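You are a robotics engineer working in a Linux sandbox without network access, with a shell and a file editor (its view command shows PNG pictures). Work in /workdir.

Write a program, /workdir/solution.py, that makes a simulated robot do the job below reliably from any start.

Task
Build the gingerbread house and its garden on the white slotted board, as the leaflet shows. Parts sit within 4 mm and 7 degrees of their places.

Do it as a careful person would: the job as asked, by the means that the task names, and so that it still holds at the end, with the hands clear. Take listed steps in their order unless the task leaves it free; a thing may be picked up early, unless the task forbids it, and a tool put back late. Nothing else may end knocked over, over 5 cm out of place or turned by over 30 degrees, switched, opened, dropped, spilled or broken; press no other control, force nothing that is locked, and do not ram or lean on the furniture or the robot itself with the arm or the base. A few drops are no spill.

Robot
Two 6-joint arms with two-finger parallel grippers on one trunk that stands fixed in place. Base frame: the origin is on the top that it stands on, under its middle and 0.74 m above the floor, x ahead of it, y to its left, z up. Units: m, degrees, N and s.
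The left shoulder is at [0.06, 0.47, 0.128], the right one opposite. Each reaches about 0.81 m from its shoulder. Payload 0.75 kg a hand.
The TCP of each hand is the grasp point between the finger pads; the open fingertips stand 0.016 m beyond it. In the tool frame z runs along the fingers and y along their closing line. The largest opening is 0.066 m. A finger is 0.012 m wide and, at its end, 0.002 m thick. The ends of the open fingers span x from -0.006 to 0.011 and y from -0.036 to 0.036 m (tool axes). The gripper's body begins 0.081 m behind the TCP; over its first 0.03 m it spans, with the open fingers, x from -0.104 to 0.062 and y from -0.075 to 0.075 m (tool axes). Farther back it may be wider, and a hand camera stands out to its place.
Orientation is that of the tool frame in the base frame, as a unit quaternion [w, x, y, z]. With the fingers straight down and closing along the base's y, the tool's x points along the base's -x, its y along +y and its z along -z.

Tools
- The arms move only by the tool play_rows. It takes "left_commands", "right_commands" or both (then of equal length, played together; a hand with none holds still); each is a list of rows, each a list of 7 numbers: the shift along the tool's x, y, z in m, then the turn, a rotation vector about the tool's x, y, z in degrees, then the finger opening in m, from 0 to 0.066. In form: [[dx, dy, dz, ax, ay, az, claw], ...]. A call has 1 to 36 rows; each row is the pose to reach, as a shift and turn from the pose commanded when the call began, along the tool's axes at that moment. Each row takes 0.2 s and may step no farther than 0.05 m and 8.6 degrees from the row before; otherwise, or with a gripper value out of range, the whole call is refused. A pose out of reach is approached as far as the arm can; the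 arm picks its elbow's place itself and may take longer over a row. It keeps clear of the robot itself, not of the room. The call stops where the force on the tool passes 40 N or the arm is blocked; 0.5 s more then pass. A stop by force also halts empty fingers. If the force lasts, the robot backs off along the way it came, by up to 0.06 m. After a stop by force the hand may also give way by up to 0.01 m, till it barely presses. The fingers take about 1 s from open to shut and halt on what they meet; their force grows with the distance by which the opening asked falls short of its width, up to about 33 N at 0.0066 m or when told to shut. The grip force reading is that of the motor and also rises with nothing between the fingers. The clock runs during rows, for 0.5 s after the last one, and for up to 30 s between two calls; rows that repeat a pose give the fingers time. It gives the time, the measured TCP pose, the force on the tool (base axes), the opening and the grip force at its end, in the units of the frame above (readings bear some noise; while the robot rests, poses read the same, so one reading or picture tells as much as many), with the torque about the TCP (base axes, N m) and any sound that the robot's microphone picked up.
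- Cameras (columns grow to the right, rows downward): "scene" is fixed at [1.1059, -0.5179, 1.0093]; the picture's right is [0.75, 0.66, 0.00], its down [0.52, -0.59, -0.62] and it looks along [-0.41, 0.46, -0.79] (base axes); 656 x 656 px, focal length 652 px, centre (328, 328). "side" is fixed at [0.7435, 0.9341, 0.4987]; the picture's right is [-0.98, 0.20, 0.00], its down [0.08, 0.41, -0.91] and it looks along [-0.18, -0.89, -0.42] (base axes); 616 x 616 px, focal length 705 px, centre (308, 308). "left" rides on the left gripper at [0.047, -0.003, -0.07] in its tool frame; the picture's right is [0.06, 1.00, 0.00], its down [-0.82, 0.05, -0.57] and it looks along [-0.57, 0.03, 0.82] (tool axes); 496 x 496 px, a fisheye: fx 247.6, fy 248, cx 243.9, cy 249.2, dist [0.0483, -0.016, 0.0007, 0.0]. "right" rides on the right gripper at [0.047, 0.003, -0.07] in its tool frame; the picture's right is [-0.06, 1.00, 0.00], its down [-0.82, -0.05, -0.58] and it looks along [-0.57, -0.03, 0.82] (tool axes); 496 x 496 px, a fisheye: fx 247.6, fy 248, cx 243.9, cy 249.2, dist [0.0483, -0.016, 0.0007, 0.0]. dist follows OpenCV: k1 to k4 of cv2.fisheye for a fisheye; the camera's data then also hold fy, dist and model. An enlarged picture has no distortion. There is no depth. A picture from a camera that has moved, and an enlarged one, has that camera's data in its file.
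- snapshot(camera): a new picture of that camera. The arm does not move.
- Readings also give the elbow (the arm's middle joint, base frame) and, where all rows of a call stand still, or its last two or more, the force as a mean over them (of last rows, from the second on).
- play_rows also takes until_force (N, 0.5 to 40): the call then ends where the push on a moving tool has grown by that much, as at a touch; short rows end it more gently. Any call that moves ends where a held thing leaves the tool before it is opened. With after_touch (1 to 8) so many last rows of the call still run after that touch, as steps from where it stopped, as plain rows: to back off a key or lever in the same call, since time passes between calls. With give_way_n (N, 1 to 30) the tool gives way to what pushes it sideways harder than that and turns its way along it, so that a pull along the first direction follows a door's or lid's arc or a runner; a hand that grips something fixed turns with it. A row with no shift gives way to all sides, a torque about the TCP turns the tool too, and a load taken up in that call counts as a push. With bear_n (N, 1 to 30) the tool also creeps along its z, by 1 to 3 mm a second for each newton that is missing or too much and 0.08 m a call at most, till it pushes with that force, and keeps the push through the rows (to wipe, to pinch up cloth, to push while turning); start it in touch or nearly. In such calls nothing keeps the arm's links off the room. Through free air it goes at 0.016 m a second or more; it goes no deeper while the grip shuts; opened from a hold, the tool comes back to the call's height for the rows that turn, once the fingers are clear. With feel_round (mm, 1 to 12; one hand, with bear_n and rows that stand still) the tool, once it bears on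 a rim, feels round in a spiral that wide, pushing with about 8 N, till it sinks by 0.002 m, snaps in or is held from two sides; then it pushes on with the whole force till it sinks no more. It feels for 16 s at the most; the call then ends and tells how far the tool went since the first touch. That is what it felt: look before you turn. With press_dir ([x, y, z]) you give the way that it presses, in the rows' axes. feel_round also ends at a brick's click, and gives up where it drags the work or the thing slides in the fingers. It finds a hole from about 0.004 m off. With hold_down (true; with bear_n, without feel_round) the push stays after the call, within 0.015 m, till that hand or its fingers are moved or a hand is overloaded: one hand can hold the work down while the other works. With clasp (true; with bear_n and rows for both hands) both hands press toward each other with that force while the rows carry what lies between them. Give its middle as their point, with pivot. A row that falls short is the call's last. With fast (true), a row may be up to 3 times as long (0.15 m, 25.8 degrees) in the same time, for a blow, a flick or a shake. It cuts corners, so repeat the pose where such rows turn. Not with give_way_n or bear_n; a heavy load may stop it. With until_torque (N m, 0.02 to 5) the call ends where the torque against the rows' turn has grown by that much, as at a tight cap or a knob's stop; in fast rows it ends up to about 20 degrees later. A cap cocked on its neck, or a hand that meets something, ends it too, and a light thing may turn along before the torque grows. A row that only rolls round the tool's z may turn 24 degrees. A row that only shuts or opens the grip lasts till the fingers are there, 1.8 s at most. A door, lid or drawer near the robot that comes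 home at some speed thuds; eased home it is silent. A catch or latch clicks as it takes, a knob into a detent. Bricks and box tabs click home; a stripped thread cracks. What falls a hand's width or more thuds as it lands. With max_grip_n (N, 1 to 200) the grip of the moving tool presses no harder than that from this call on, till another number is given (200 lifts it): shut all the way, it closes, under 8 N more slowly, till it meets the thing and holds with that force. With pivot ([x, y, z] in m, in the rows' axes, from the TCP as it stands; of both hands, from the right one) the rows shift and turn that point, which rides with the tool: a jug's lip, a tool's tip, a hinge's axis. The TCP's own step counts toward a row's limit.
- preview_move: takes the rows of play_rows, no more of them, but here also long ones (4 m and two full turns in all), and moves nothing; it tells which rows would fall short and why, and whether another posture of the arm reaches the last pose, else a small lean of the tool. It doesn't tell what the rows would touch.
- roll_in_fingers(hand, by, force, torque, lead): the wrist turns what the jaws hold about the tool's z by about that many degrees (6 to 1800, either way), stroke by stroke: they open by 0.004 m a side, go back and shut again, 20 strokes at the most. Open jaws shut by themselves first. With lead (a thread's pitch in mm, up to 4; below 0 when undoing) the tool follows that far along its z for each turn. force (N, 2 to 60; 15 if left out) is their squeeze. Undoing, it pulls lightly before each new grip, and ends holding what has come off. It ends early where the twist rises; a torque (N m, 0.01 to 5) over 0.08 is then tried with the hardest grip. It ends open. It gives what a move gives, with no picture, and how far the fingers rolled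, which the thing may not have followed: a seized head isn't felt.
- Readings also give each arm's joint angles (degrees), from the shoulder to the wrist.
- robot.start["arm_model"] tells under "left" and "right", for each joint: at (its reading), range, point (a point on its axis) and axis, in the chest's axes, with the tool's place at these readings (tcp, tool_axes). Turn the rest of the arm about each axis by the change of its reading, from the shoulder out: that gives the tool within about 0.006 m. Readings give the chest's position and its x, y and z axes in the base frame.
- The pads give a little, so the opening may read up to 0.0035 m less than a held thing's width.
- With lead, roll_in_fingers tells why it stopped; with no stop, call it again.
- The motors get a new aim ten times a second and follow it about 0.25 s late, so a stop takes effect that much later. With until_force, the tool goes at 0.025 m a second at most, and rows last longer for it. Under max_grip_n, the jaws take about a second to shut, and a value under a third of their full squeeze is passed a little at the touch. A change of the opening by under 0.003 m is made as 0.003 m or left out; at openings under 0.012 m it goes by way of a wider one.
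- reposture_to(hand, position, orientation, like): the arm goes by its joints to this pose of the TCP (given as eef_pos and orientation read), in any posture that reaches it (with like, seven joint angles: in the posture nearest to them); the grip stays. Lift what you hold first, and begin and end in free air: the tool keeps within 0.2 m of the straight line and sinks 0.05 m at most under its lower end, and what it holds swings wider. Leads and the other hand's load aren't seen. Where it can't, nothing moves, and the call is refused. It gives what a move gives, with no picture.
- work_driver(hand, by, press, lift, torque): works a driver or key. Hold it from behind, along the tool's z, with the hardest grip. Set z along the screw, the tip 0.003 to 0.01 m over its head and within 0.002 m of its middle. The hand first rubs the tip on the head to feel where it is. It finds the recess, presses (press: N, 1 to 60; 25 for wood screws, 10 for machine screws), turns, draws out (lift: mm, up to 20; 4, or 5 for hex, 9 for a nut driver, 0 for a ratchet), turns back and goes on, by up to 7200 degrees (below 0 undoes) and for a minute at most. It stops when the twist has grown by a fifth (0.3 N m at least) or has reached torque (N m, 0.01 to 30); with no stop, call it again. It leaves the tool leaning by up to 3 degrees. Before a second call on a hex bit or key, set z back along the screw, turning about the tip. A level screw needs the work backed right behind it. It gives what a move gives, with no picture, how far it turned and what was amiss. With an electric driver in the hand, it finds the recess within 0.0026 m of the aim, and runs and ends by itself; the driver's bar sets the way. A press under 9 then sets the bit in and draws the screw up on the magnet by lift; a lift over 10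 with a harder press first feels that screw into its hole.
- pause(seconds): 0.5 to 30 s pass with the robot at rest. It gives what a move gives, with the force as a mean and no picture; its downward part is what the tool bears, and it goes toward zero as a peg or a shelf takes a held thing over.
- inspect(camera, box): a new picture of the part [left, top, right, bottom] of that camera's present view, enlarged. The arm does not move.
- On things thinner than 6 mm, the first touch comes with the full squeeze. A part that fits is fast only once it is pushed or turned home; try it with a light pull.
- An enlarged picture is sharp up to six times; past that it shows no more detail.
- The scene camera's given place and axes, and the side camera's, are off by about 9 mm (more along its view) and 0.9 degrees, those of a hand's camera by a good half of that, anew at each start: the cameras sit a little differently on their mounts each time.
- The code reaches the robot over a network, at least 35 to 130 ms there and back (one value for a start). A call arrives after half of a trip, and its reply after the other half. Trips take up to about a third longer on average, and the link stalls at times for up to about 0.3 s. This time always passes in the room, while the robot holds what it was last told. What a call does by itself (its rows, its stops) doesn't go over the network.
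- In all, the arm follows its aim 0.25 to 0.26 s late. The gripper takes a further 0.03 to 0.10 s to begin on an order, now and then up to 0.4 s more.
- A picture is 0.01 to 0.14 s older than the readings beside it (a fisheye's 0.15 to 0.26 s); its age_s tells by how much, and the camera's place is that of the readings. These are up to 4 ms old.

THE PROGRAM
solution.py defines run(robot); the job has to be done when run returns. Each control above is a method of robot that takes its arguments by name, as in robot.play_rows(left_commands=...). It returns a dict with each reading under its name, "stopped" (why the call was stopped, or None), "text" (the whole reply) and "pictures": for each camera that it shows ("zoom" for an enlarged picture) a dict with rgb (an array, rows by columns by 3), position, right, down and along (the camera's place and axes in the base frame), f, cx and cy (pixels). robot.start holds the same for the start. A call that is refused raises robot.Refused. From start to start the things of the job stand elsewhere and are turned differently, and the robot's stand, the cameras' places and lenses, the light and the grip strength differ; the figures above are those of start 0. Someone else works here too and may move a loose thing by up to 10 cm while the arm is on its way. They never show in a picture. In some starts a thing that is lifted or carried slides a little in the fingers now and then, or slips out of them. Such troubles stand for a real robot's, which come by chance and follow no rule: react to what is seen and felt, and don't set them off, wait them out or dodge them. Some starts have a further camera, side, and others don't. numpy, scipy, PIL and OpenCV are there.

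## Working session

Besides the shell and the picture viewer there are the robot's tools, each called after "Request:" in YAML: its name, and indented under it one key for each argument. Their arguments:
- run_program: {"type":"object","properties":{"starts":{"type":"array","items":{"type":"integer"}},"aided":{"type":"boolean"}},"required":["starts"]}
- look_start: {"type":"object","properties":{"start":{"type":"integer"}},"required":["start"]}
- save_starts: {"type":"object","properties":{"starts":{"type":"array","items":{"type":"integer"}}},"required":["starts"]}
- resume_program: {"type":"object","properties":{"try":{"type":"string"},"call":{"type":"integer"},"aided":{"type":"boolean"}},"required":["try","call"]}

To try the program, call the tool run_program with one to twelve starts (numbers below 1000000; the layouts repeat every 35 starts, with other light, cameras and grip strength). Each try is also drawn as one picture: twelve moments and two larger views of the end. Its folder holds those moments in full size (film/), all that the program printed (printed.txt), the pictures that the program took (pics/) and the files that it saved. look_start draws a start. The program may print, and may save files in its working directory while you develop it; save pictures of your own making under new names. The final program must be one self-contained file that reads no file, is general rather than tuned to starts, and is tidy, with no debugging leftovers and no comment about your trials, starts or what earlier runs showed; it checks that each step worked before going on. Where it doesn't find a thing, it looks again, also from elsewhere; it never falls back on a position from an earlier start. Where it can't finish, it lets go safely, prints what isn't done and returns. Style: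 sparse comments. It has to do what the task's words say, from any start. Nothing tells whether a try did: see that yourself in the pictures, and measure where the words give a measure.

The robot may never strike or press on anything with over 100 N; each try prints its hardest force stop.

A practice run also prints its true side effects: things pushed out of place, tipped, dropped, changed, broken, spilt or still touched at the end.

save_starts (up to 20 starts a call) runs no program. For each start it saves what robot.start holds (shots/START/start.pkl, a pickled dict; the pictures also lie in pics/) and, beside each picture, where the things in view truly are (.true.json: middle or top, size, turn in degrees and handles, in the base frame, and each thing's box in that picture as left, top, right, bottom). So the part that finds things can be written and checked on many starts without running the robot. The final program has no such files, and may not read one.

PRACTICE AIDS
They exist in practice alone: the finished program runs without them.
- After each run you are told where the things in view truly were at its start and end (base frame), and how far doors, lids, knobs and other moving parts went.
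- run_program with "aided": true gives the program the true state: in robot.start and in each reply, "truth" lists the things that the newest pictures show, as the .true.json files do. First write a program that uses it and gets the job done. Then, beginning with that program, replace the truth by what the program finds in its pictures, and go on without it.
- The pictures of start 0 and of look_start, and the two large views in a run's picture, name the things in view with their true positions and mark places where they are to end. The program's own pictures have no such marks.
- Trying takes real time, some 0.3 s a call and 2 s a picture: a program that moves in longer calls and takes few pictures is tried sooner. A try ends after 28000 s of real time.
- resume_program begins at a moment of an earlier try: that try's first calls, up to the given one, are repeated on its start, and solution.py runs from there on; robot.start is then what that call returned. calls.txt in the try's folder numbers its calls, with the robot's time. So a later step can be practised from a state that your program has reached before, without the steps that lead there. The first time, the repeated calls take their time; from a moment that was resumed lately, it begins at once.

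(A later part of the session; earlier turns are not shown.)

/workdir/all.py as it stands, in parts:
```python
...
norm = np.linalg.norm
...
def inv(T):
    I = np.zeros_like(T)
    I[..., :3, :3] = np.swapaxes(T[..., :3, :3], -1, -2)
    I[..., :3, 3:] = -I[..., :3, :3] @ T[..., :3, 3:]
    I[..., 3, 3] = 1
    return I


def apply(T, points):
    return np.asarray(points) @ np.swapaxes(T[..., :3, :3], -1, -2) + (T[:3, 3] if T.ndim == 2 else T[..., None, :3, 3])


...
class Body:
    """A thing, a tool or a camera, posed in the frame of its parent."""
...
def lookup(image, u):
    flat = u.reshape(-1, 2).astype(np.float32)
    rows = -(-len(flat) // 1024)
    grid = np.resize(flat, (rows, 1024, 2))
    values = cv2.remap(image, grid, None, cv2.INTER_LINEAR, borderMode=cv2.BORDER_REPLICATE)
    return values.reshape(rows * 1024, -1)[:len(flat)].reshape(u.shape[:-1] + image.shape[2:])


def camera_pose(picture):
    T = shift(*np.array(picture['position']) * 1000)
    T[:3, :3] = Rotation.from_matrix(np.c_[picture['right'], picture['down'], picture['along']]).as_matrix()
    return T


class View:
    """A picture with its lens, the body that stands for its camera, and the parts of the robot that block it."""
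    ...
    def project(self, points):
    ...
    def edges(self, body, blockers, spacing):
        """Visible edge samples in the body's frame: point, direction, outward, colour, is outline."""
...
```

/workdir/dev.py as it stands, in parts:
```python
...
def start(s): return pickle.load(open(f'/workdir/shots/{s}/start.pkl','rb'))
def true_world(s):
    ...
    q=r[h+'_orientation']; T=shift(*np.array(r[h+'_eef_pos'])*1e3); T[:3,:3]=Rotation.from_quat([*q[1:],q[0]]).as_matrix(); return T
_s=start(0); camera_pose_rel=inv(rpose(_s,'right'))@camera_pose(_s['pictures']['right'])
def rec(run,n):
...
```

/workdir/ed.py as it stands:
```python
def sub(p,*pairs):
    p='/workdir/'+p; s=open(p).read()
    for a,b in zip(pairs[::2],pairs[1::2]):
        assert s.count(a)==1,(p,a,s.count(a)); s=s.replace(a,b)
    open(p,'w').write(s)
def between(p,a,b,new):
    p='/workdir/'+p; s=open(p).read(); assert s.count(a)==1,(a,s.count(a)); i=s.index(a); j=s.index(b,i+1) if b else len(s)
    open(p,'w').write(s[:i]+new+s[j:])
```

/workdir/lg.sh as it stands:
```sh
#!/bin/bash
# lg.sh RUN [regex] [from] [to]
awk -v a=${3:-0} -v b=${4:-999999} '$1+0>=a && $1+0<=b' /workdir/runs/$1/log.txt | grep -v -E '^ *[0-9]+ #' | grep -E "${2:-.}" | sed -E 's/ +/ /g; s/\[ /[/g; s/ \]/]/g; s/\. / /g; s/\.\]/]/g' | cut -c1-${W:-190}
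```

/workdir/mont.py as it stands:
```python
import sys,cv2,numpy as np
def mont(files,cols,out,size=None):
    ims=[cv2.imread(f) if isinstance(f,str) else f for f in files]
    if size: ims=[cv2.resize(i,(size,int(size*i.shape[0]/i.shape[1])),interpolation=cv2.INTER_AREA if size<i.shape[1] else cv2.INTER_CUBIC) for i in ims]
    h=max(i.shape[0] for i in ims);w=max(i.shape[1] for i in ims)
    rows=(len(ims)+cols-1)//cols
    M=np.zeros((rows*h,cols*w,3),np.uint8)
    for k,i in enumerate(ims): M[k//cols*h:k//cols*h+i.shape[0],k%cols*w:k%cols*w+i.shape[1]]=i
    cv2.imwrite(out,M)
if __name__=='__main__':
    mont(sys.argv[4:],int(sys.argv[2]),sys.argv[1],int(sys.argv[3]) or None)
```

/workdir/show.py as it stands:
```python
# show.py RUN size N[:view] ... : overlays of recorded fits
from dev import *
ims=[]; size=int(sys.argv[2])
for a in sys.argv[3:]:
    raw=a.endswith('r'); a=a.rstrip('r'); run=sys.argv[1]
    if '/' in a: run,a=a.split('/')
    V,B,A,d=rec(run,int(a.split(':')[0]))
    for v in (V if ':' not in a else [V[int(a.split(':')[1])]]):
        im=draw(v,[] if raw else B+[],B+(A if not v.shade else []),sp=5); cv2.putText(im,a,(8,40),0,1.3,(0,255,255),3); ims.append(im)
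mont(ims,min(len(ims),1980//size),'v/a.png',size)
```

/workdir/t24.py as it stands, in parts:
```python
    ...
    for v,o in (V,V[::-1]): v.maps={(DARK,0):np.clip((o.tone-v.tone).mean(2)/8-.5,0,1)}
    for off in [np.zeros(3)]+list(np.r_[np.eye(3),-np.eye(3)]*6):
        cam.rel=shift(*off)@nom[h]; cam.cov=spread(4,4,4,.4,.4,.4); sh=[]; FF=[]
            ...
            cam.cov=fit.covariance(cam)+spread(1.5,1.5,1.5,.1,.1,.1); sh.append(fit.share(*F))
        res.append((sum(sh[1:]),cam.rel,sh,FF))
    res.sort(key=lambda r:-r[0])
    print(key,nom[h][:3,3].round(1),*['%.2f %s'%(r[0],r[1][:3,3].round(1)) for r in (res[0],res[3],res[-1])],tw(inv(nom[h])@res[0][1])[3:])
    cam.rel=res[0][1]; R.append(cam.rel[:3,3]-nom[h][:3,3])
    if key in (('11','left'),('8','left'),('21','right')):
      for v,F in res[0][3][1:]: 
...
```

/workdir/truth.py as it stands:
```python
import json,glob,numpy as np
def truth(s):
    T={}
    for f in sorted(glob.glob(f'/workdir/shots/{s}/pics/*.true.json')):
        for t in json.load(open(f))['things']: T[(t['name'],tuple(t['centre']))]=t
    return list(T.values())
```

View /workdir/v/a.png

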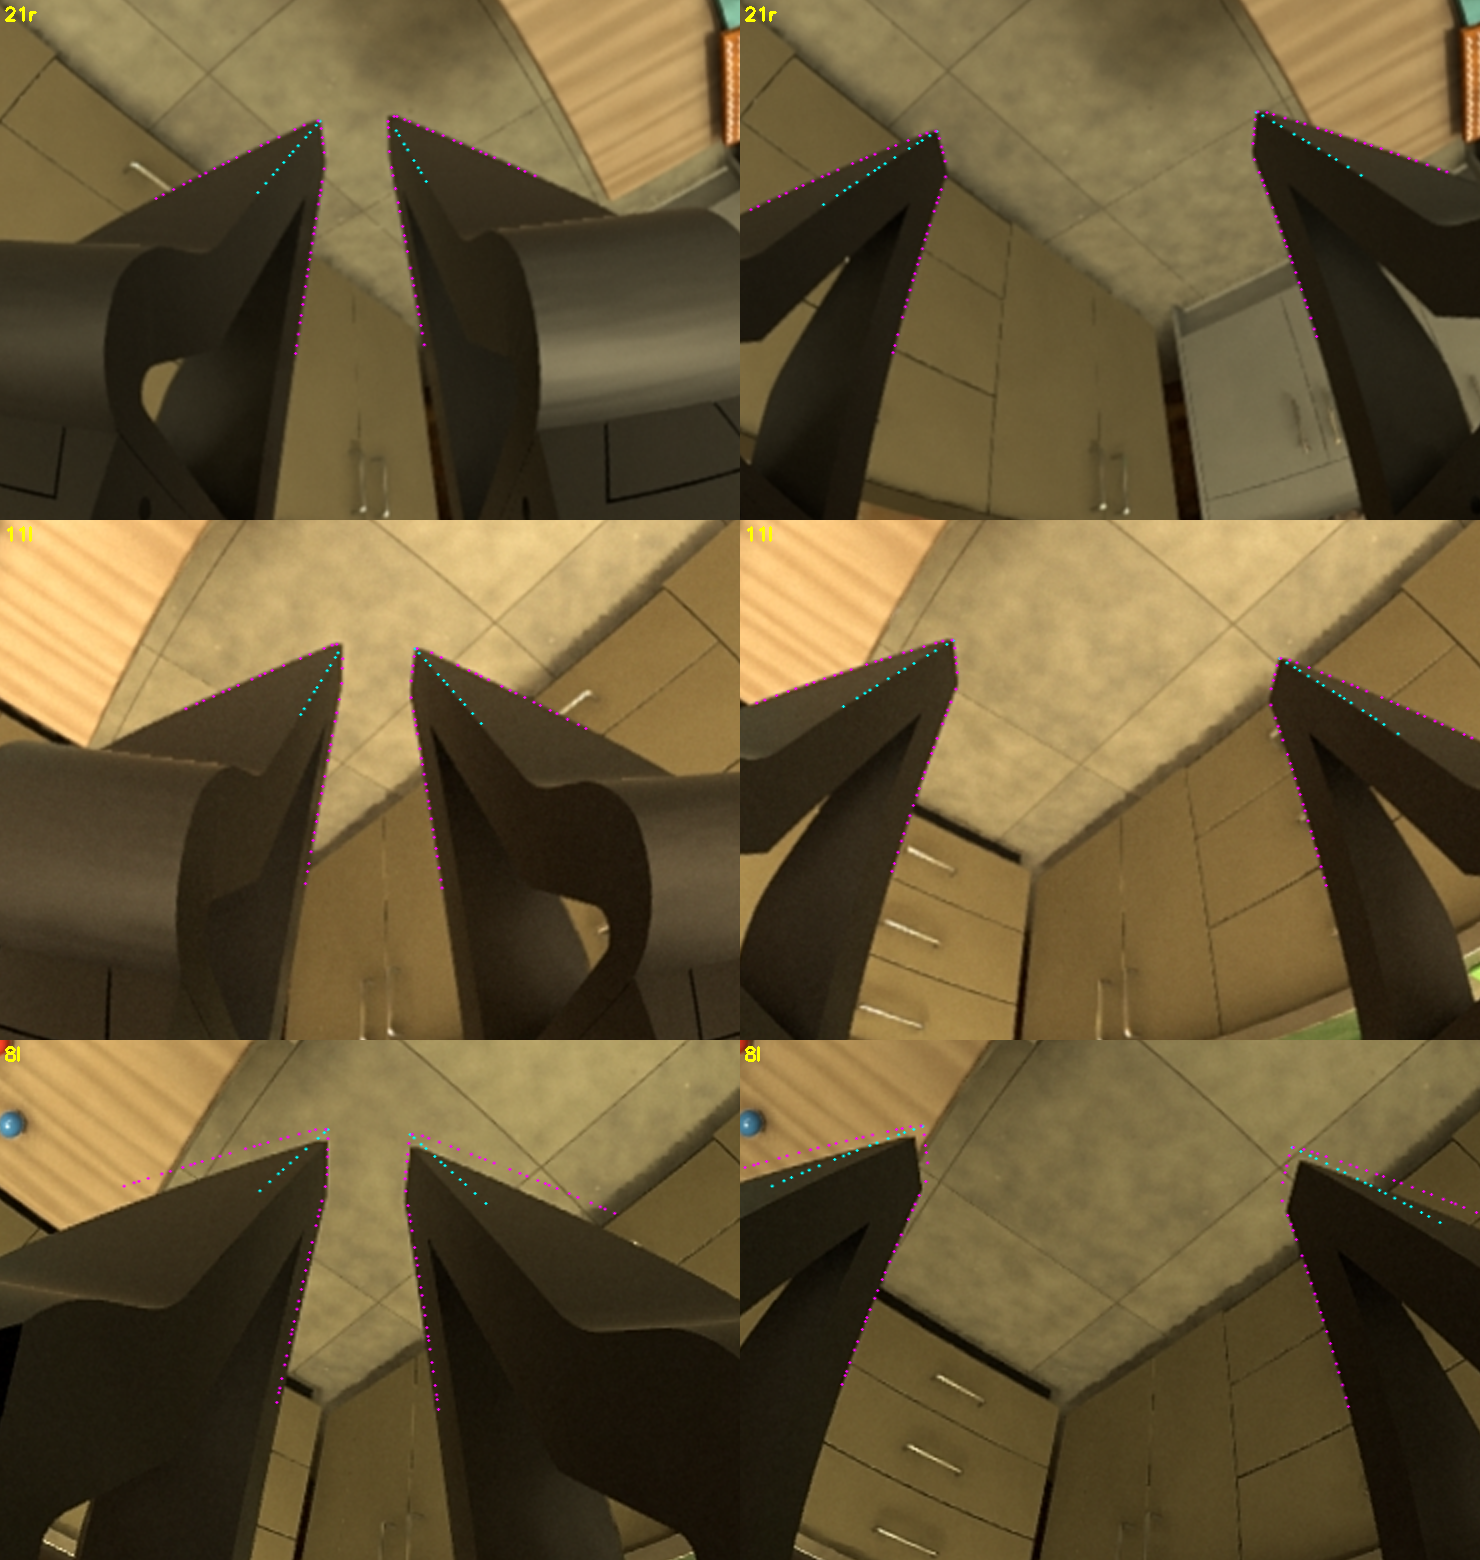

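```bash
cd /workdir; python3 - <<'E'
from ed import *
sub('t24.py',"for off in [np.zeros(3)]+list(np.r_[np.eye(3),-np.eye(3)]*6):","for off in sorted(itertools.product((0,-8,8),repeat=3),key=norm):",
"        res.append((sum(sh[1:]),cam.rel,sh,FF))\n","        res.append((sum(sh[1:]),cam.rel,sh,FF))\n        if min(sh[1:])>.88: break\n","for r in (res[0],res[3],res[-1])]","for r in res[:3]],len(res)","(('11','left'),('8','left'),('21','right'))","(('8','left'),)")
E
python3 t24.py
```

```text
('15', 'right') [ 48.3   2.7 -70.6] 1.95 [ 44.5   6.1 -68.6] 1 [-0.3 -0.3 -0.3]
('15', 'left') [ 47.1  -4.3 -70.1] 1.92 [ 45.3  -5.3 -71.8] 1 [ 0.   0.4 -0.3]
('21', 'right') [ 47.9   3.2 -70.3] 1.94 [ 48.9   5.4 -76.2] 1 [-0.3 -0.2  0.2]
('21', 'left') [ 47.5  -3.6 -70.2] 1.91 [ 42.1  -4.2 -69. ] 1 [ 0.4  0.1 -0.1]
('26', 'right') [ 46.6   3.4 -70.5] 1.95 [ 44.5   1.3 -72.7] 1 [ 0.6 -0.1 -0.1]
('26', 'left') [ 48.2  -2.1 -70.1] 1.90 [ 58.5   0.5 -74. ] 1 [0.  0.7 0.4]
('1', 'right') [ 46.7   1.9 -70.6] 1.94 [ 47.6   3.3 -67.4] 1 [-0.3 -0.1  0.5]
('1', 'left') [ 46.6  -1.7 -69.9] 1.94 [ 45.5  -7.1 -68.3] 1 [-0.2 -0.2 -0.1]
('4', 'right') [ 47.7   2.2 -70.4] 1.95 [ 48.5   5.3 -70.6] 1 [-0.1  0.6  0.3]
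('4', 'left') [ 46.   -3.2 -70.1] 1.92 [ 42.4   1.5 -68.6] 1 [0.2 0.  0.6]
('2', 'right') [ 46.7   2.7 -70.2] 1.95 [ 54.1   3.4 -76.6] 1 [-0.1 -0.   0.5]
('2', 'left') [ 47.7  -1.9 -70.1] 1.92 [ 44.2  -2.2 -72.9] 1 [-0.  -0.   0.1]
('5', 'right') [ 48.    2.8 -70.2] 1.95 [ 56.8   4.2 -73. ] 1 [-0.   0.2 -0.1]
('5', 'left') [ 47.6  -3.9 -70.1] 1.92 [ 44.9   1.8 -74.4] 1 [-0.5 -0.2  0.1]
('11', 'right') [ 46.8   3.6 -69.8] 1.93 [ 48.6   6.7 -74.9] 1 [-0.2 -0.1  0.3]
('11', 'left') [ 48.2  -2.4 -70.4] 1.93 [ 48.1  -5.2 -74. ] 1 [0.6 0.3 0.1]
('12', 'right') [ 46.5   2.7 -70.6] 1.95 [ 48.1   4.5 -69.9] 1 [ 0.3  0.2 -0. ]
('12', 'left') [ 47.6  -1.9 -69.9] 1.94 [ 47.7  -1.8 -70.6] 1 [-0.3  0.2 -0.2]
('13', 'right') [ 47.2   2.2 -70.6] 1.95 [ 49.2  -0.4 -69.6] 1 [0.2 0.2 0. ]
('13', 'left') [ 46.1  -2.6 -70.1] 1.90 [ 48.9  -2.7 -73.9] 1 [ 0.5  0.3 -0. ]
('14', 'right') [ 47.9   2.7 -69.7] 1.93 [ 42.4   9.5 -74.8] 1 [ 0.  -0.2  0.5]
('14', 'left') [ 47.   -1.4 -70.2] 1.89 [ 47.1  -6.9 -72.5] 1 [ 0.2 -0.   0. ]
('6', 'right') [ 47.9   3.2 -70.7] 1.95 [ 50.1   0.2 -71.6] 1 [-0.2  0.1  0.5]
('6', 'left') [ 47.7  -4.  -69.9] 1.93 [ 50.9  -1.7 -72.5] 1 [ 0.3 -0.1  0.2]
('8', 'right') [ 47.9   3.2 -70.6] 1.94 [ 47.4  -1.2 -61.8] 1 [ 0.6 -0.   0.5]
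('8', 'left') [ 47.6  -4.1 -69.9] 1.93 [ 39.3  -2.  -61.6] 1.46 [ 38.6  -2.  -67.3] 1.44 [ 38.6  -2.  -67.4] 3 [ 0.2 -0.  -0.3]
[ 0.18  0.52 -1.  ] [4.17 3.18 3.77]
```

```bash
cd /workdir; cat > t25.py <<'E'
from dev import *
for s in range(35):
    T=truth(s); B=true_world(s); hr=[b for b in B if b.kind=='house rack'][0]; gr=[b for b in B if b.kind=='garden rack'][0]
    out=[]
    for t in T:
        n=t['name']
        if 'lolli' in n or 'roof' in n or 'chimney' in n:
            r=gr if 'lolli' in n else hr
            p=apply(inv(r.T),np.array(t['centre'])*1e3)
            if 'lolli' in n and abs(p[0]+26)<3 and abs(p[2]-36)<3: continue
            out.append('%s(%d,%d,%d)'%(n.split()[0][:2]+('L' if 'lolli' in n else ''),*p.round()))
    print(s,len(T),'hr %d,%d'%tuple(hr.T[:2,3]),'gr %d,%d'%tuple(gr.T[:2,3]),*out)
print([t['name'] for t in T])
E
python3 t25.py
```

```text
0 16 hr 552,-268 gr 491,365 gi(106,-89,26) gi(92,73,26) gi(25,-23,31)
1 16 hr 467,-333 gr 454,299 gi(119,-111,26) gi(131,68,26) gi(5,-29,31)
2 16 hr 514,-331 gr 520,280 gi(117,-139,26) gi(117,106,26) gi(17,-29,31)
3 16 hr 503,-333 gr 502,293 gi(126,-89,26) gi(128,69,26) gi(-5,-57,31)
4 16 hr 517,-338 gr 520,280 gi(112,-71,26) gi(139,91,25) gi(93,19,31)
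5 16 hr 507,-268 gr 520,330 gi(125,-158,23) gi(92,73,26) gi(89,-24,31)
6 16 hr 520,-315 gr 543,278 gi(117,-109,26) gi(98,109,26) gi(18,-47,31)
7 16 hr 527,-268 gr 486,370 gi(144,-61,24) gi(123,109,26) gi(22,-59,31)
8 16 hr 468,-324 gr 495,276 gi(130,-133,26) gi(111,83,26) gi(20,-61,31)
9 16 hr 521,-265 gr 520,330 gi(120,-41,26) gi(131,92,26) gi(-157,-130,12)
10 16 hr 527,-269 gr 524,334 gi(131,-73,26) gi(110,108,26) gi(44,-29,31)
11 16 hr 483,-315 gr 457,321 gi(127,-97,26) gi(118,77,26) gi(24,-64,31)
12 16 hr 542,-280 gr 520,330 gi(88,-132,26) gi(92,58,26) gi(18,-47,31)
13 16 hr 453,-326 gr 466,303 gi(142,-83,25) gi(92,74,26) gi(19,-72,31)
14 16 hr 490,-267 gr 486,350 gi(107,-147,25) gi(118,54,26) gi(19,-48,31)
15 16 hr 518,-318 gr 520,280 gi(92,-74,26) gi(108,64,26) gi(-175,-83,12)
16 16 hr 536,-269 gr 520,330 gi(110,-99,26) gi(121,109,26) gi(-71,50,31)
17 16 hr 520,-265 gr 520,330 gi(111,-154,23) gi(81,78,26) gi(1,-154,17)
18 16 hr 470,-315 gr 470,280 gi(103,-99,26) gi(146,94,23) gi(-168,-107,12)
19 16 hr 504,-326 gr 464,279 gi(86,-138,26) gi(92,74,26) gi(18,-47,31)
20 16 hr 495,-263 gr 506,317 gi(129,-81,26) gi(93,74,26) gi(19,-47,31)
21 16 hr 475,-320 gr 472,274 gi(118,-132,26) gi(128,54,26) gi(167,-73,12)
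22 16 hr 511,-270 gr 514,336 gi(140,-138,25) gi(110,66,26) gi(5,-46,31)
23 16 hr 509,-329 gr 519,277 gi(122,-92,26) gi(92,74,26) gi(52,-123,31)
24 16 hr 537,-273 gr 520,330 gi(115,-105,26) gi(129,117,26) gi(3,-60,31)
25 16 hr 507,-273 gr 512,362 gi(109,-145,25) gi(142,-8,25) gi(176,107,12)
26 16 hr 504,-315 gr 501,306 gi(92,-74,26) gi(92,74,26) gi(18,-47,31)
27 16 hr 538,-264 gr 478,361 gi(125,-133,26) gi(120,117,26) gi(-168,-161,12)
28 16 hr 509,-279 gr 533,365 gi(110,-67,26) gi(126,50,26) gi(101,-168,12)
29 16 hr 466,-317 gr 491,279 gi(146,-80,23) gi(132,88,26) gi(-175,-103,12)
30 16 hr 509,-279 gr 507,340 gi(142,-79,25) gi(92,74,26) gi(9,-38,31)
31 16 hr 486,-338 gr 470,306 gi(114,-73,26) gi(91,74,26) gi(-160,-105,12)
32 16 hr 531,-342 gr 520,280 gi(86,-16,26) gi(106,113,26) gi(-169,-95,12)
33 16 hr 519,-277 gr 537,345 gi(122,-84,26) gi(122,134,26) gi(18,-47,31)
34 16 hr 470,-265 gr 470,363 gi(154,-81,21) gi(100,90,26) gi(30,-69,31)
['slotted house board', 'gingerbread wall', 'gingerbread wall', 'gingerbread gable', 'gingerbread gable', 'chocolate door biscuit', 'gingerbread roof', 'gingerbread roof', 'gingerbread ridge', 'gingerbread chimney', 'notched tree biscuit', 'pointed tree biscuit', 'gingerbread man', 'snowman biscuit', 'gingerbread fence', 'gingerbread fence']
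```

```bash
cd /workdir; cat > t26.py <<'E'
from dev import *
ims=[]
for s in range(35):
    st=start(s); B=true_world(s); gr=[b for b in B if b.kind=='garden rack'][0]
    p=st['pictures']['scene']; v=View(p,Body('camera',camera_pose(p)))
    # top-down resampling round the garden rack
    g=np.stack(np.meshgrid(np.arange(-250,250,1.6),np.arange(-230,200,1.6)),-1)
    P=np.concatenate([gr.T[:2,3]+g[...,::-1],np.full(g.shape[:2]+(1,),12.)],-1)
    im=lookup(v.rgb,v.project(P))[...,::-1].astype(np.uint8).copy(); cv2.putText(im,str(s),(4,22),0,.8,(0,255,255),2); ims.append(im)
cv2.imwrite('v/a.png',np.vstack([np.hstack(ims[i:i+6]+[ims[0]*0]*(6-len(ims[i:i+6]))) for i in range(0,35,6)]))
E
python3 t26.py
```

```text
(no output)
```

View /workdir/v/a.png

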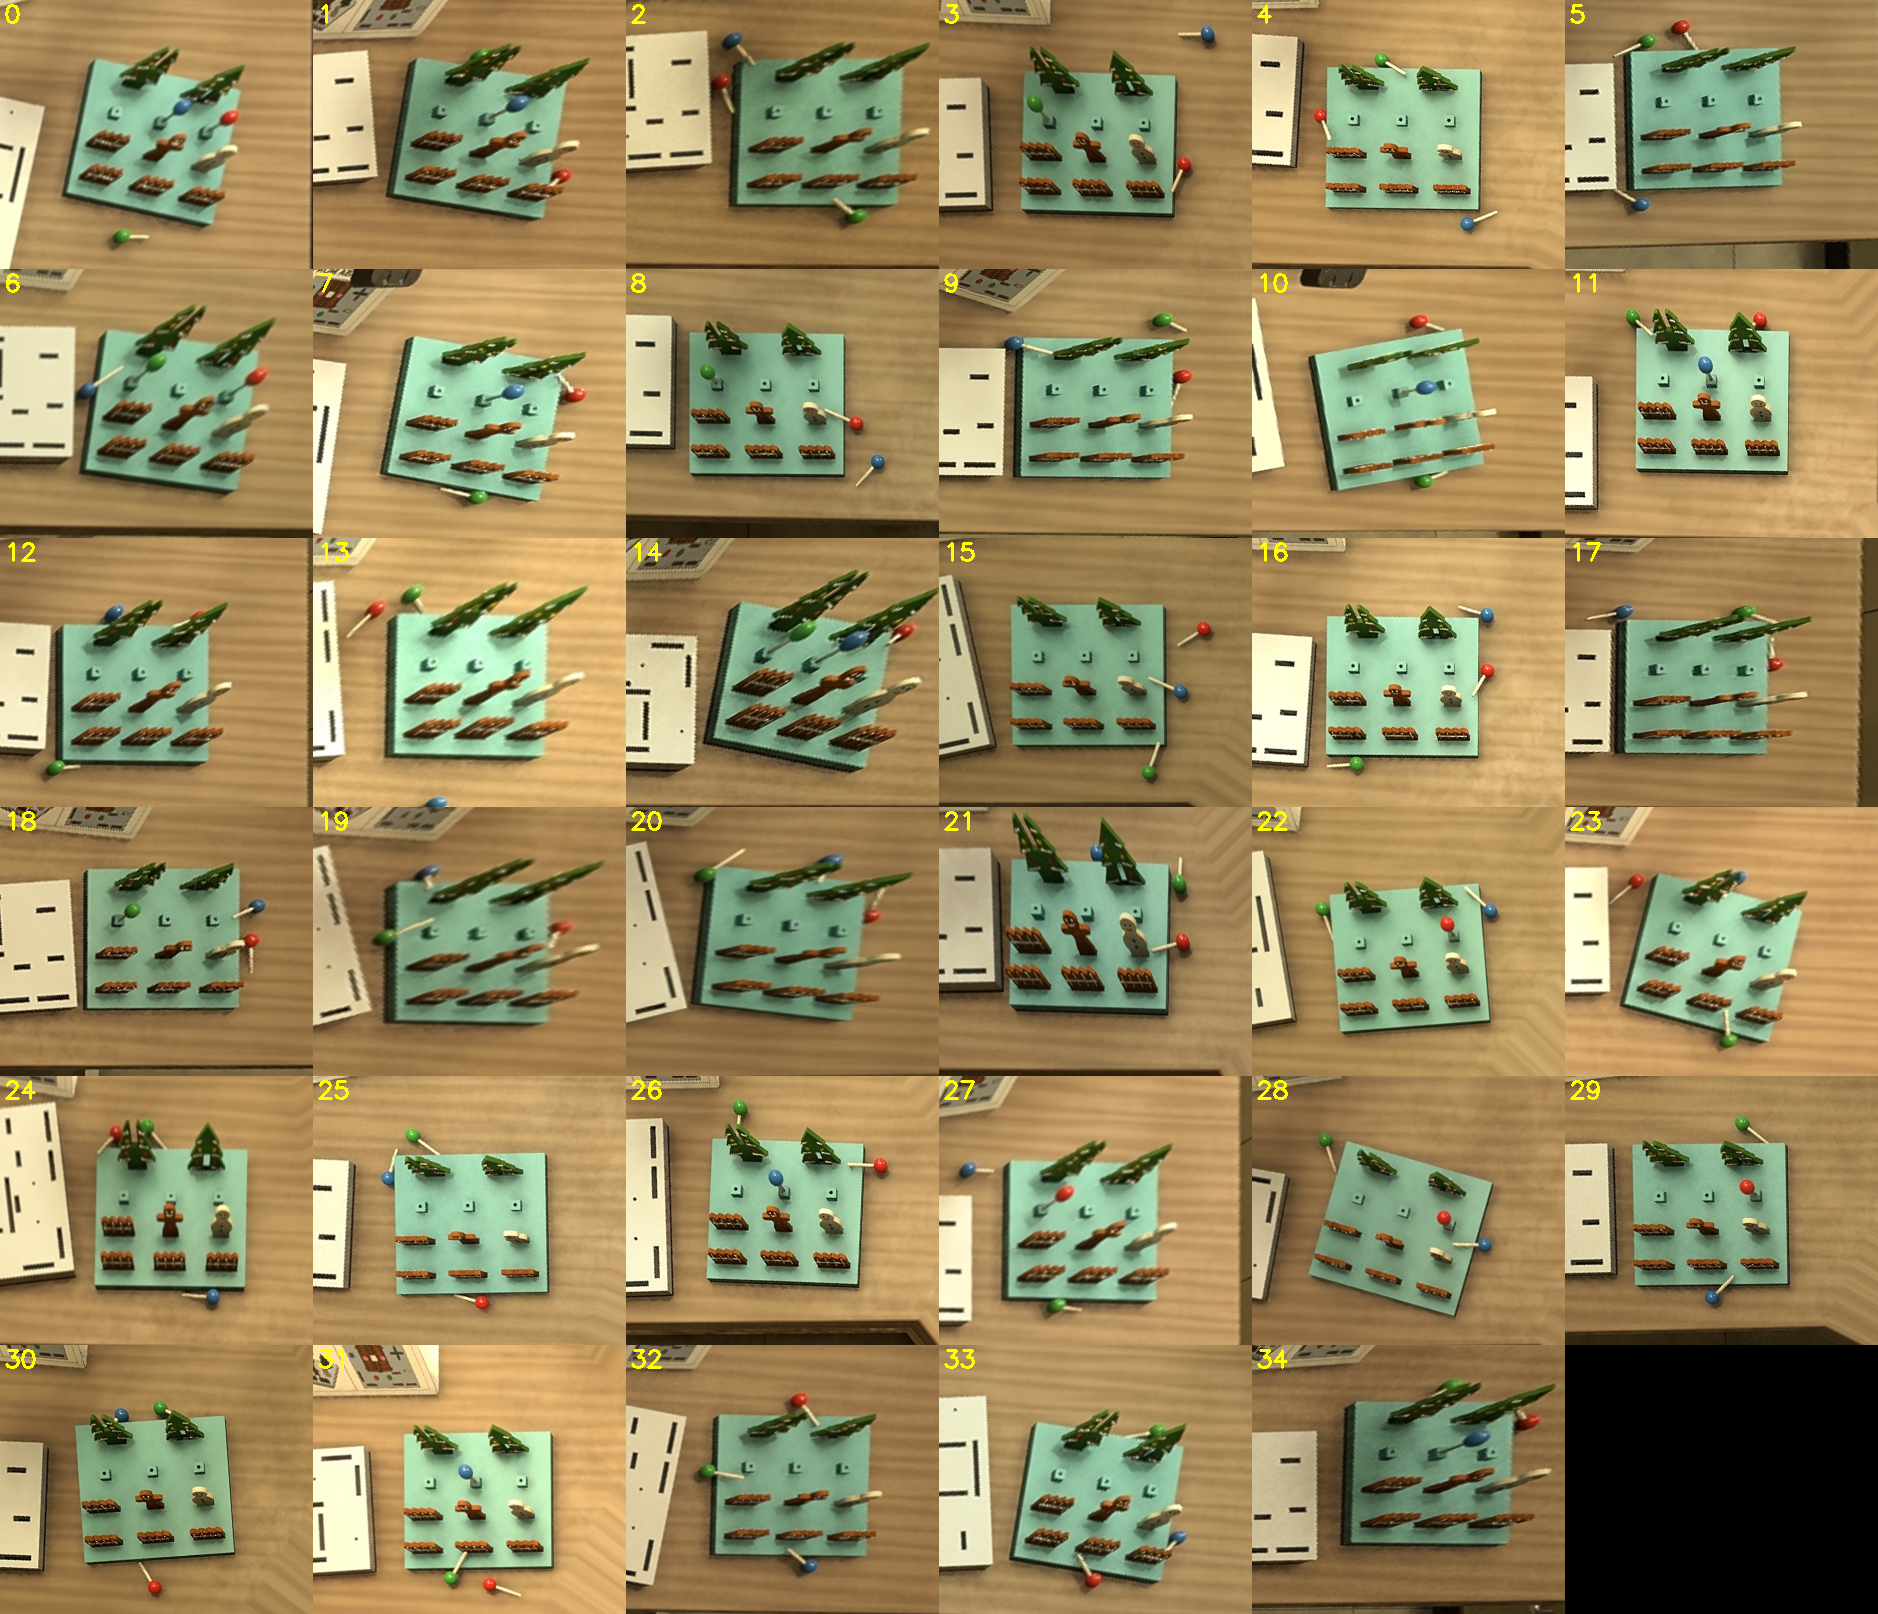

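```bash
cd /workdir; python3 -c "
from truth import truth
for t in truth(13): print(t['name'],[round(x*1e3) for x in t['centre']])
" | tail -6; ./lg.sh 017_start13 'man|audit|TROUB|UNBUILT|find|seek' 900 | cut -c1-170 | tail -42; ls runs/017_start13/film
```

```text
notched tree biscuit [386, 249, 47]
pointed tree biscuit [387, 359, 47]
gingerbread man [494, 302, 38]
snowman biscuit [495, 382, 37]
gingerbread fence [547, 220, 27]
gingerbread fence [546, 302, 27]
 902 find fence 0.60 [559.3 384.7 12.2 3.9 -2.3 -90.1]
 902 seek ['fence'] rec 60
 919 find fence 0.58 [560.3 385.9 13.9 -10.8 -15.5 91]
 919 seek ['fence'] rec 63
 936 find fence 0.27 [133.5 499.1 6.5 0.2 -11.5 30.2]
 936 seek ['fence'] rec 66
 957 find fence 1.23 [235.1 -46.8 27.7 -11.5 -15.4 -49]
 957 seek [] rec 69
1265 FETCH snowman 0.04 [0 0 48] tilt 0.00
1274 observe h share 0.78 388 | snowman 0.91/53 [0.6 0.2 -0 0.1 -0.1 -0.2] rec 87
1294 observe hs share 0.71 1445 | snowman 0.57/144 [-0.4 0.1 2.1 0 0.5 -0.2] rec 88
1323 observe h share 0.74 537 | snowman 0.73/52 [-2.9 1.7 -0.3 -0.5 0.8 -0.9] rec 89
1323 RESULT snowman [-0.8 -2 1.3 -0.9 0.2 -0.9] 0
1324 FETCH man 1.42 [-6 0 45.2] tilt 30.00
1332 observe h share 0.79 390 | man 0.89/68 [0.1 -0 0 0.1 0 -0] rec 90
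1357 observe hs share 0.73 1751 wider 5 2 | man 0.75/69 [9 2 -9.4 0 0.1 -0.4] rec 91
1371 observe hs share 0.75 1884 | man 0.67/98 [1.3 0.1 -2.3 -0.1 3.8 0.1] rec 92
1409 observe h share 0.77 791 | man 0.71/56 [-0.1 3.3 -1.8 3 -0.4 1.7] rec 93
1409 RESULT man [1.8 0.8 0.9 2.4 -1.5 1.1] 1
1498 TROUBLE step Missing(<<run_path>.Body object at 0x7fe0d686f750>) blue lollipop call 460 at ['step', 'fetch', 'pick']
1511 audit green lollipop 0.33 98 0.35
1523 find blue lollipop 1.29 [453 384.4 4.9 -0.9 0.7 90]
1523 seek [] rec 103
1550 TROUBLE step Missing(<<run_path>.Body object at 0x7fe0d686f750>) blue lollipop call 478 at ['step', 'fetch', 'pick']
1560 audit green lollipop 0.34 98 0.35
1570 find blue lollipop 1.32 [452 385.1 4.9 0.6 0.2 90.1]
1570 seek [] rec 109
1587 TROUBLE step Missing(<<run_path>.Body object at 0x7fe0d686f750>) blue lollipop call 496 at ['step', 'fetch', 'pick']
00_0s.png
01_33s.png
02_102s.png
03_137s.png
04_199s.png
05_265s.png
06_377s.png
07_519s.png
08_724s.png
09_799s.png
10_942s.png
11_1039s.png
```

```bash
cd /workdir; python3 show.py 017_start13 640 93 93r 92:1 97:0r 60:0 60:2 >/dev/null; ./lg.sh 017_start13 '.' 835 905 | cut -c1-170 | head -20; tail -c 1500 runs/017_start13/printed.txt
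```

```text
 835 observe hs share 0.73 1357 | chimney 0.55/162 [0.2 0.5 -2.3 -1.1 -0.6 0.4] rec 50
 835 sides [np.float32(63.311115), np.float32(44.530113)]
 838 above [0 0] [0.15 0.65 18.49] [0.3 0.1 -0.1]
 841 touched [0.07 0.66 7.9] [1.6, 1.0, 4.4]
 844 pressed [-0.87 0.52 -0.8] [1.6, 1.2, 7.0]
 852 observe h share 0.76 716 | chimney 0.85/63 [0.7 -2.1 5.8 -0.2 -0.6 -0.3] rec 51
 852 RESULT chimney [-0.2 -2.1 5.3 0 -0.3 -0.2] 1
 852 CHECKPOINT step8 call 261 cpu 81 robot t 537.40
 857 observe s share 0.79 888 rec 52
 862 observe ssss share 0.83 4180 rec 53
 862 audit fence 0.17 61 0.11
 866 observe h share 0.75 398 rec 54
 870 observe h share 0.68 482 rec 55
 875 find fence 0.73 [560.7 385 11.6 -11 -7.2 90.1]
 875 seek ['fence'] rec 56
 881 observe h share 0.81 374 rec 57
 887 find fence 0.61 [560.2 385.4 12.6 7.3 -10 -89]
 887 seek ['fence'] rec 58
 894 observe h share 0.80 363 rec 59
 902 find fence 0.60 [559.3 384.7 12.2 3.9 -2.3 -90.1]
  File "solution.py", line 1953, in persist
    troubled(self, action, trouble)  #D
    ~~~~~~~~^^^^^^^^^^^^^^^^^^^^^^^
  File "solution.py", line 2162, in troubled
    raise Abort()
<run_path>.Abort
```

View /workdir/v/a.png

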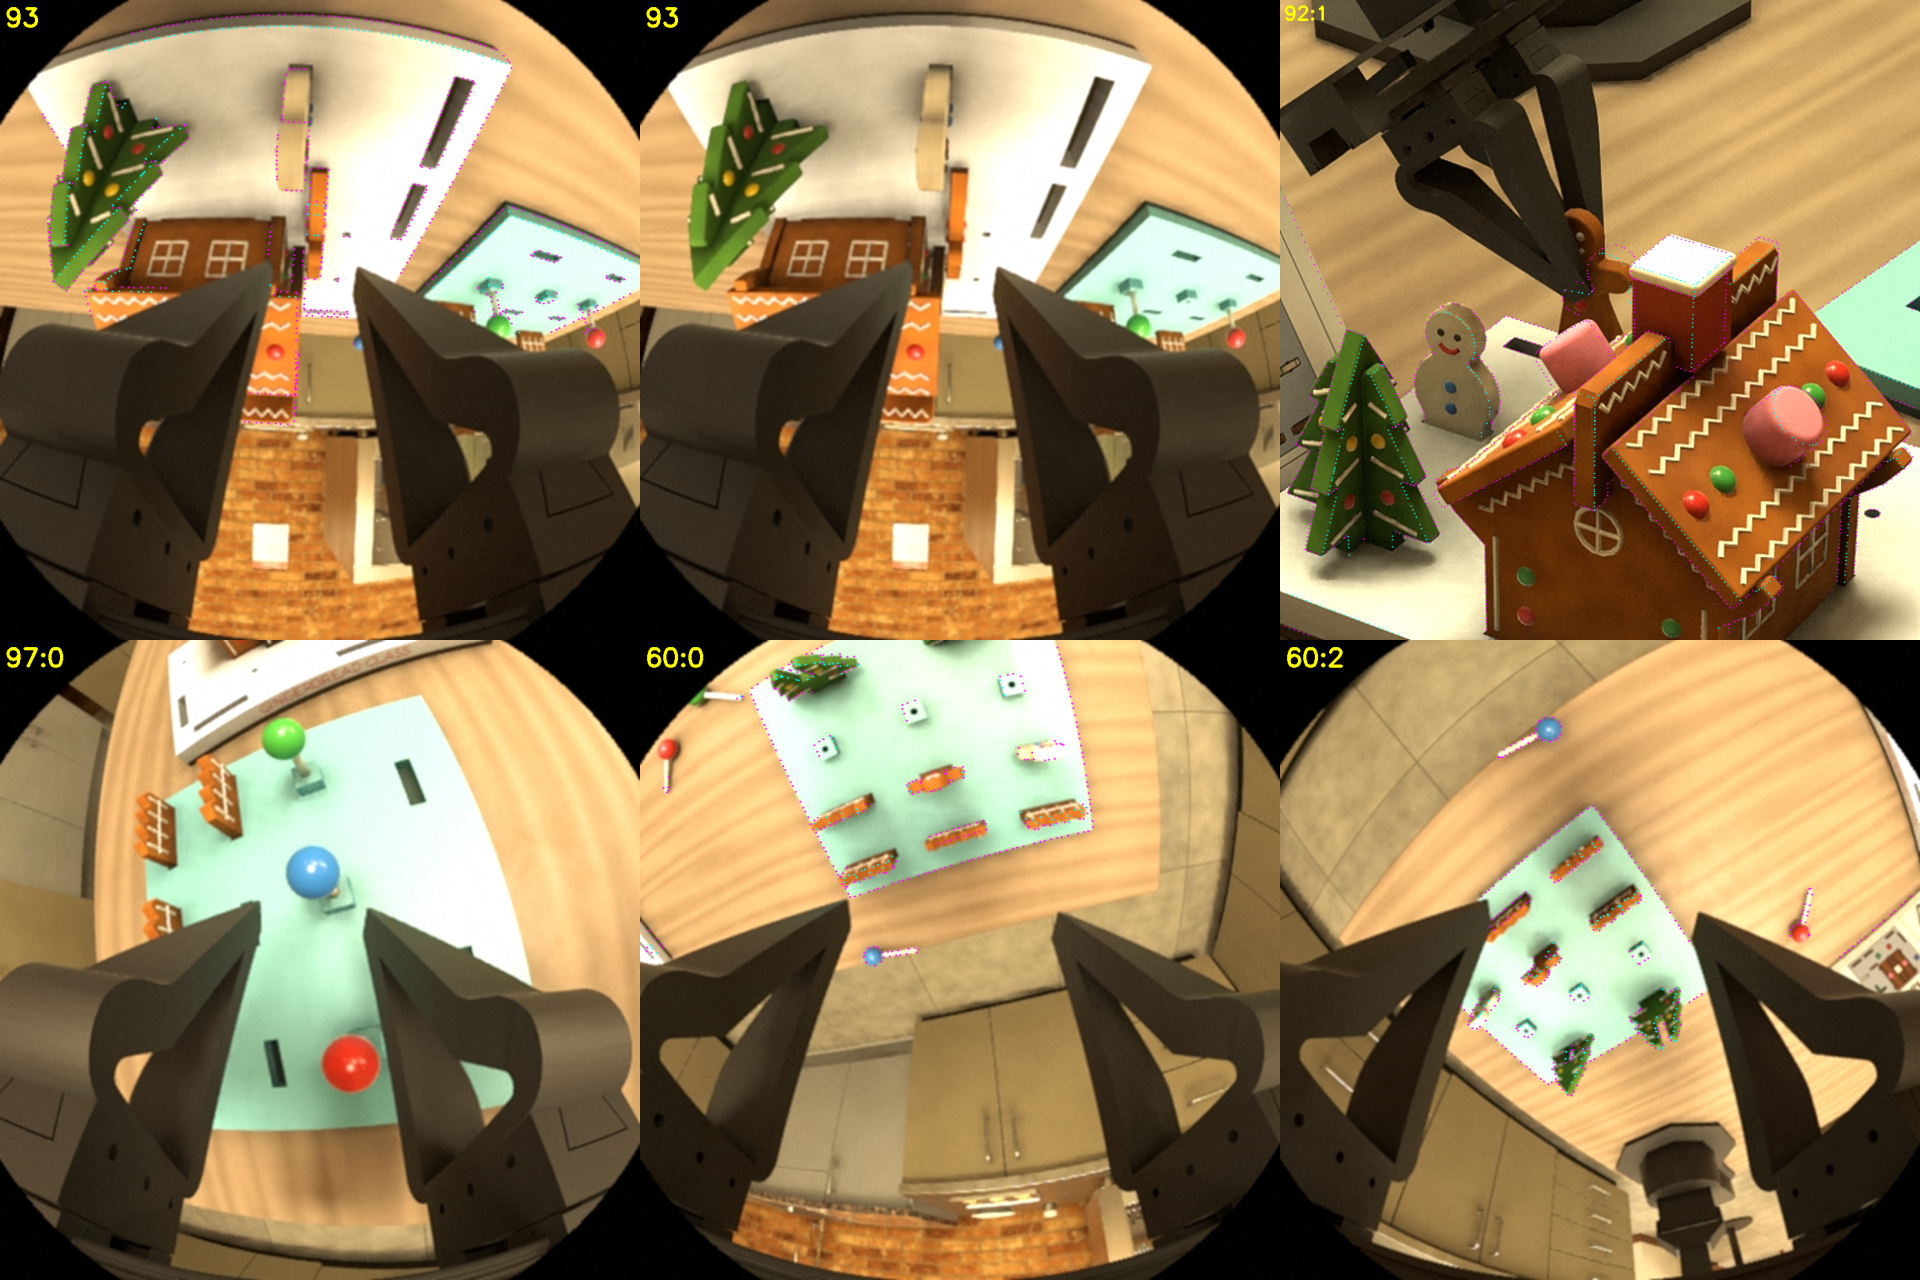

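```bash
cd /workdir; cat > crop.py <<'E'
# crop.py RUN kind size_mm N[:view][r] ... : overlays cropped round a thing (kind or x,y,z)
from dev import *
ims=[]; kind=sys.argv[2]; mm=float(sys.argv[3]); S=int(os.environ.get('S',400))
for a in sys.argv[4:]:
    raw=a.endswith('r'); a=a.rstrip('r'); run=sys.argv[1]
    if '/' in a: run,a=a.split('/')
    V,B,A,d=rec(run,int(a.split(':')[0]))
    c=np.array(eval(kind),float) if ',' in kind else [b for b in B if b.kind==kind.split('#')[0]][int((kind+'#0').split('#')[1])].centre
    for v in (V if ':' not in a else [V[int(a.split(':')[1])]]):
        u=v.project(c); h=mm/2*v.f[0]/norm(c-v.camera.T[:3,3]); k=S/2/h
        M=np.array([[k,0,S/2-k*u[0]],[0,k,S/2-k*u[1]]]); im=cv2.warpAffine(v.rgb[...,::-1].astype(np.uint8),M,(S,S),flags=cv2.INTER_CUBIC)
        for b in [] if raw else B:
            r=v.edges(b,B,6/k)
            for w,o in zip(v.project(apply(b.T,r[:,:3])),r[:,10]): cv2.circle(im,tuple(np.round((M@[*w,1])*16).astype(int)),16,(255,0,255) if o else (255,255,0),-1,cv2.LINE_AA,4)
        cv2.putText(im,a,(6,24),0,.8,(0,255,255),2); ims.append(im)
n=min(len(ims),1600//S); ims+=[ims[0]*0]*(-len(ims)%n)
cv2.imwrite('v/a.png',np.vstack([np.hstack(ims[i:i+n]) for i in range(0,len(ims),n)]))
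E
python3 crop.py 017_start13 man 110 91 92 93 96:0 97:0; cp v/a.png v/b.png; python3 crop.py 017_start13 555,385,27 120 53:3 53:3r 56; ./lg.sh 017_start13 '.' 1324 1410 | cut -c1-150
```

```text
1324 FETCH man 1.42 [-6 0 45.2] tilt 30.00
1332 observe h share 0.79 390 | man 0.89/68 [0.1 -0 0 0.1 0 -0] rec 90
1337 gripped 7.00 33.20 [0.8 -0.6 0.6 0.2 -0.1 0]
1357 observe hs share 0.73 1751 wider 5 2 | man 0.75/69 [9 2 -9.4 0 0.1 -0.4] rec 91
1371 observe hs share 0.75 1884 | man 0.67/98 [1.3 0.1 -2.3 -0.1 3.8 0.1] rec 92
1377 above [4.78 4.05 2] -1 1
1388 swept [-1.01 1.12 -9.66] [1.5, -0.5, 4.3]
1399 pressed [1.46 -2.23 -11.86] [-4.1, 4.1, 13.3]
1409 observe h share 0.77 791 | man 0.71/56 [-0.1 3.3 -1.8 3 -0.4 1.7] rec 93
1409 RESULT man [1.8 0.8 0.9 2.4 -1.5 1.1] 1
1409 CHECKPOINT step12 call 433 cpu 143 robot t 918.60
1409 FETCH blue lollipop 8.59 [1.33 0.77 49.71] tilt 50.00
```

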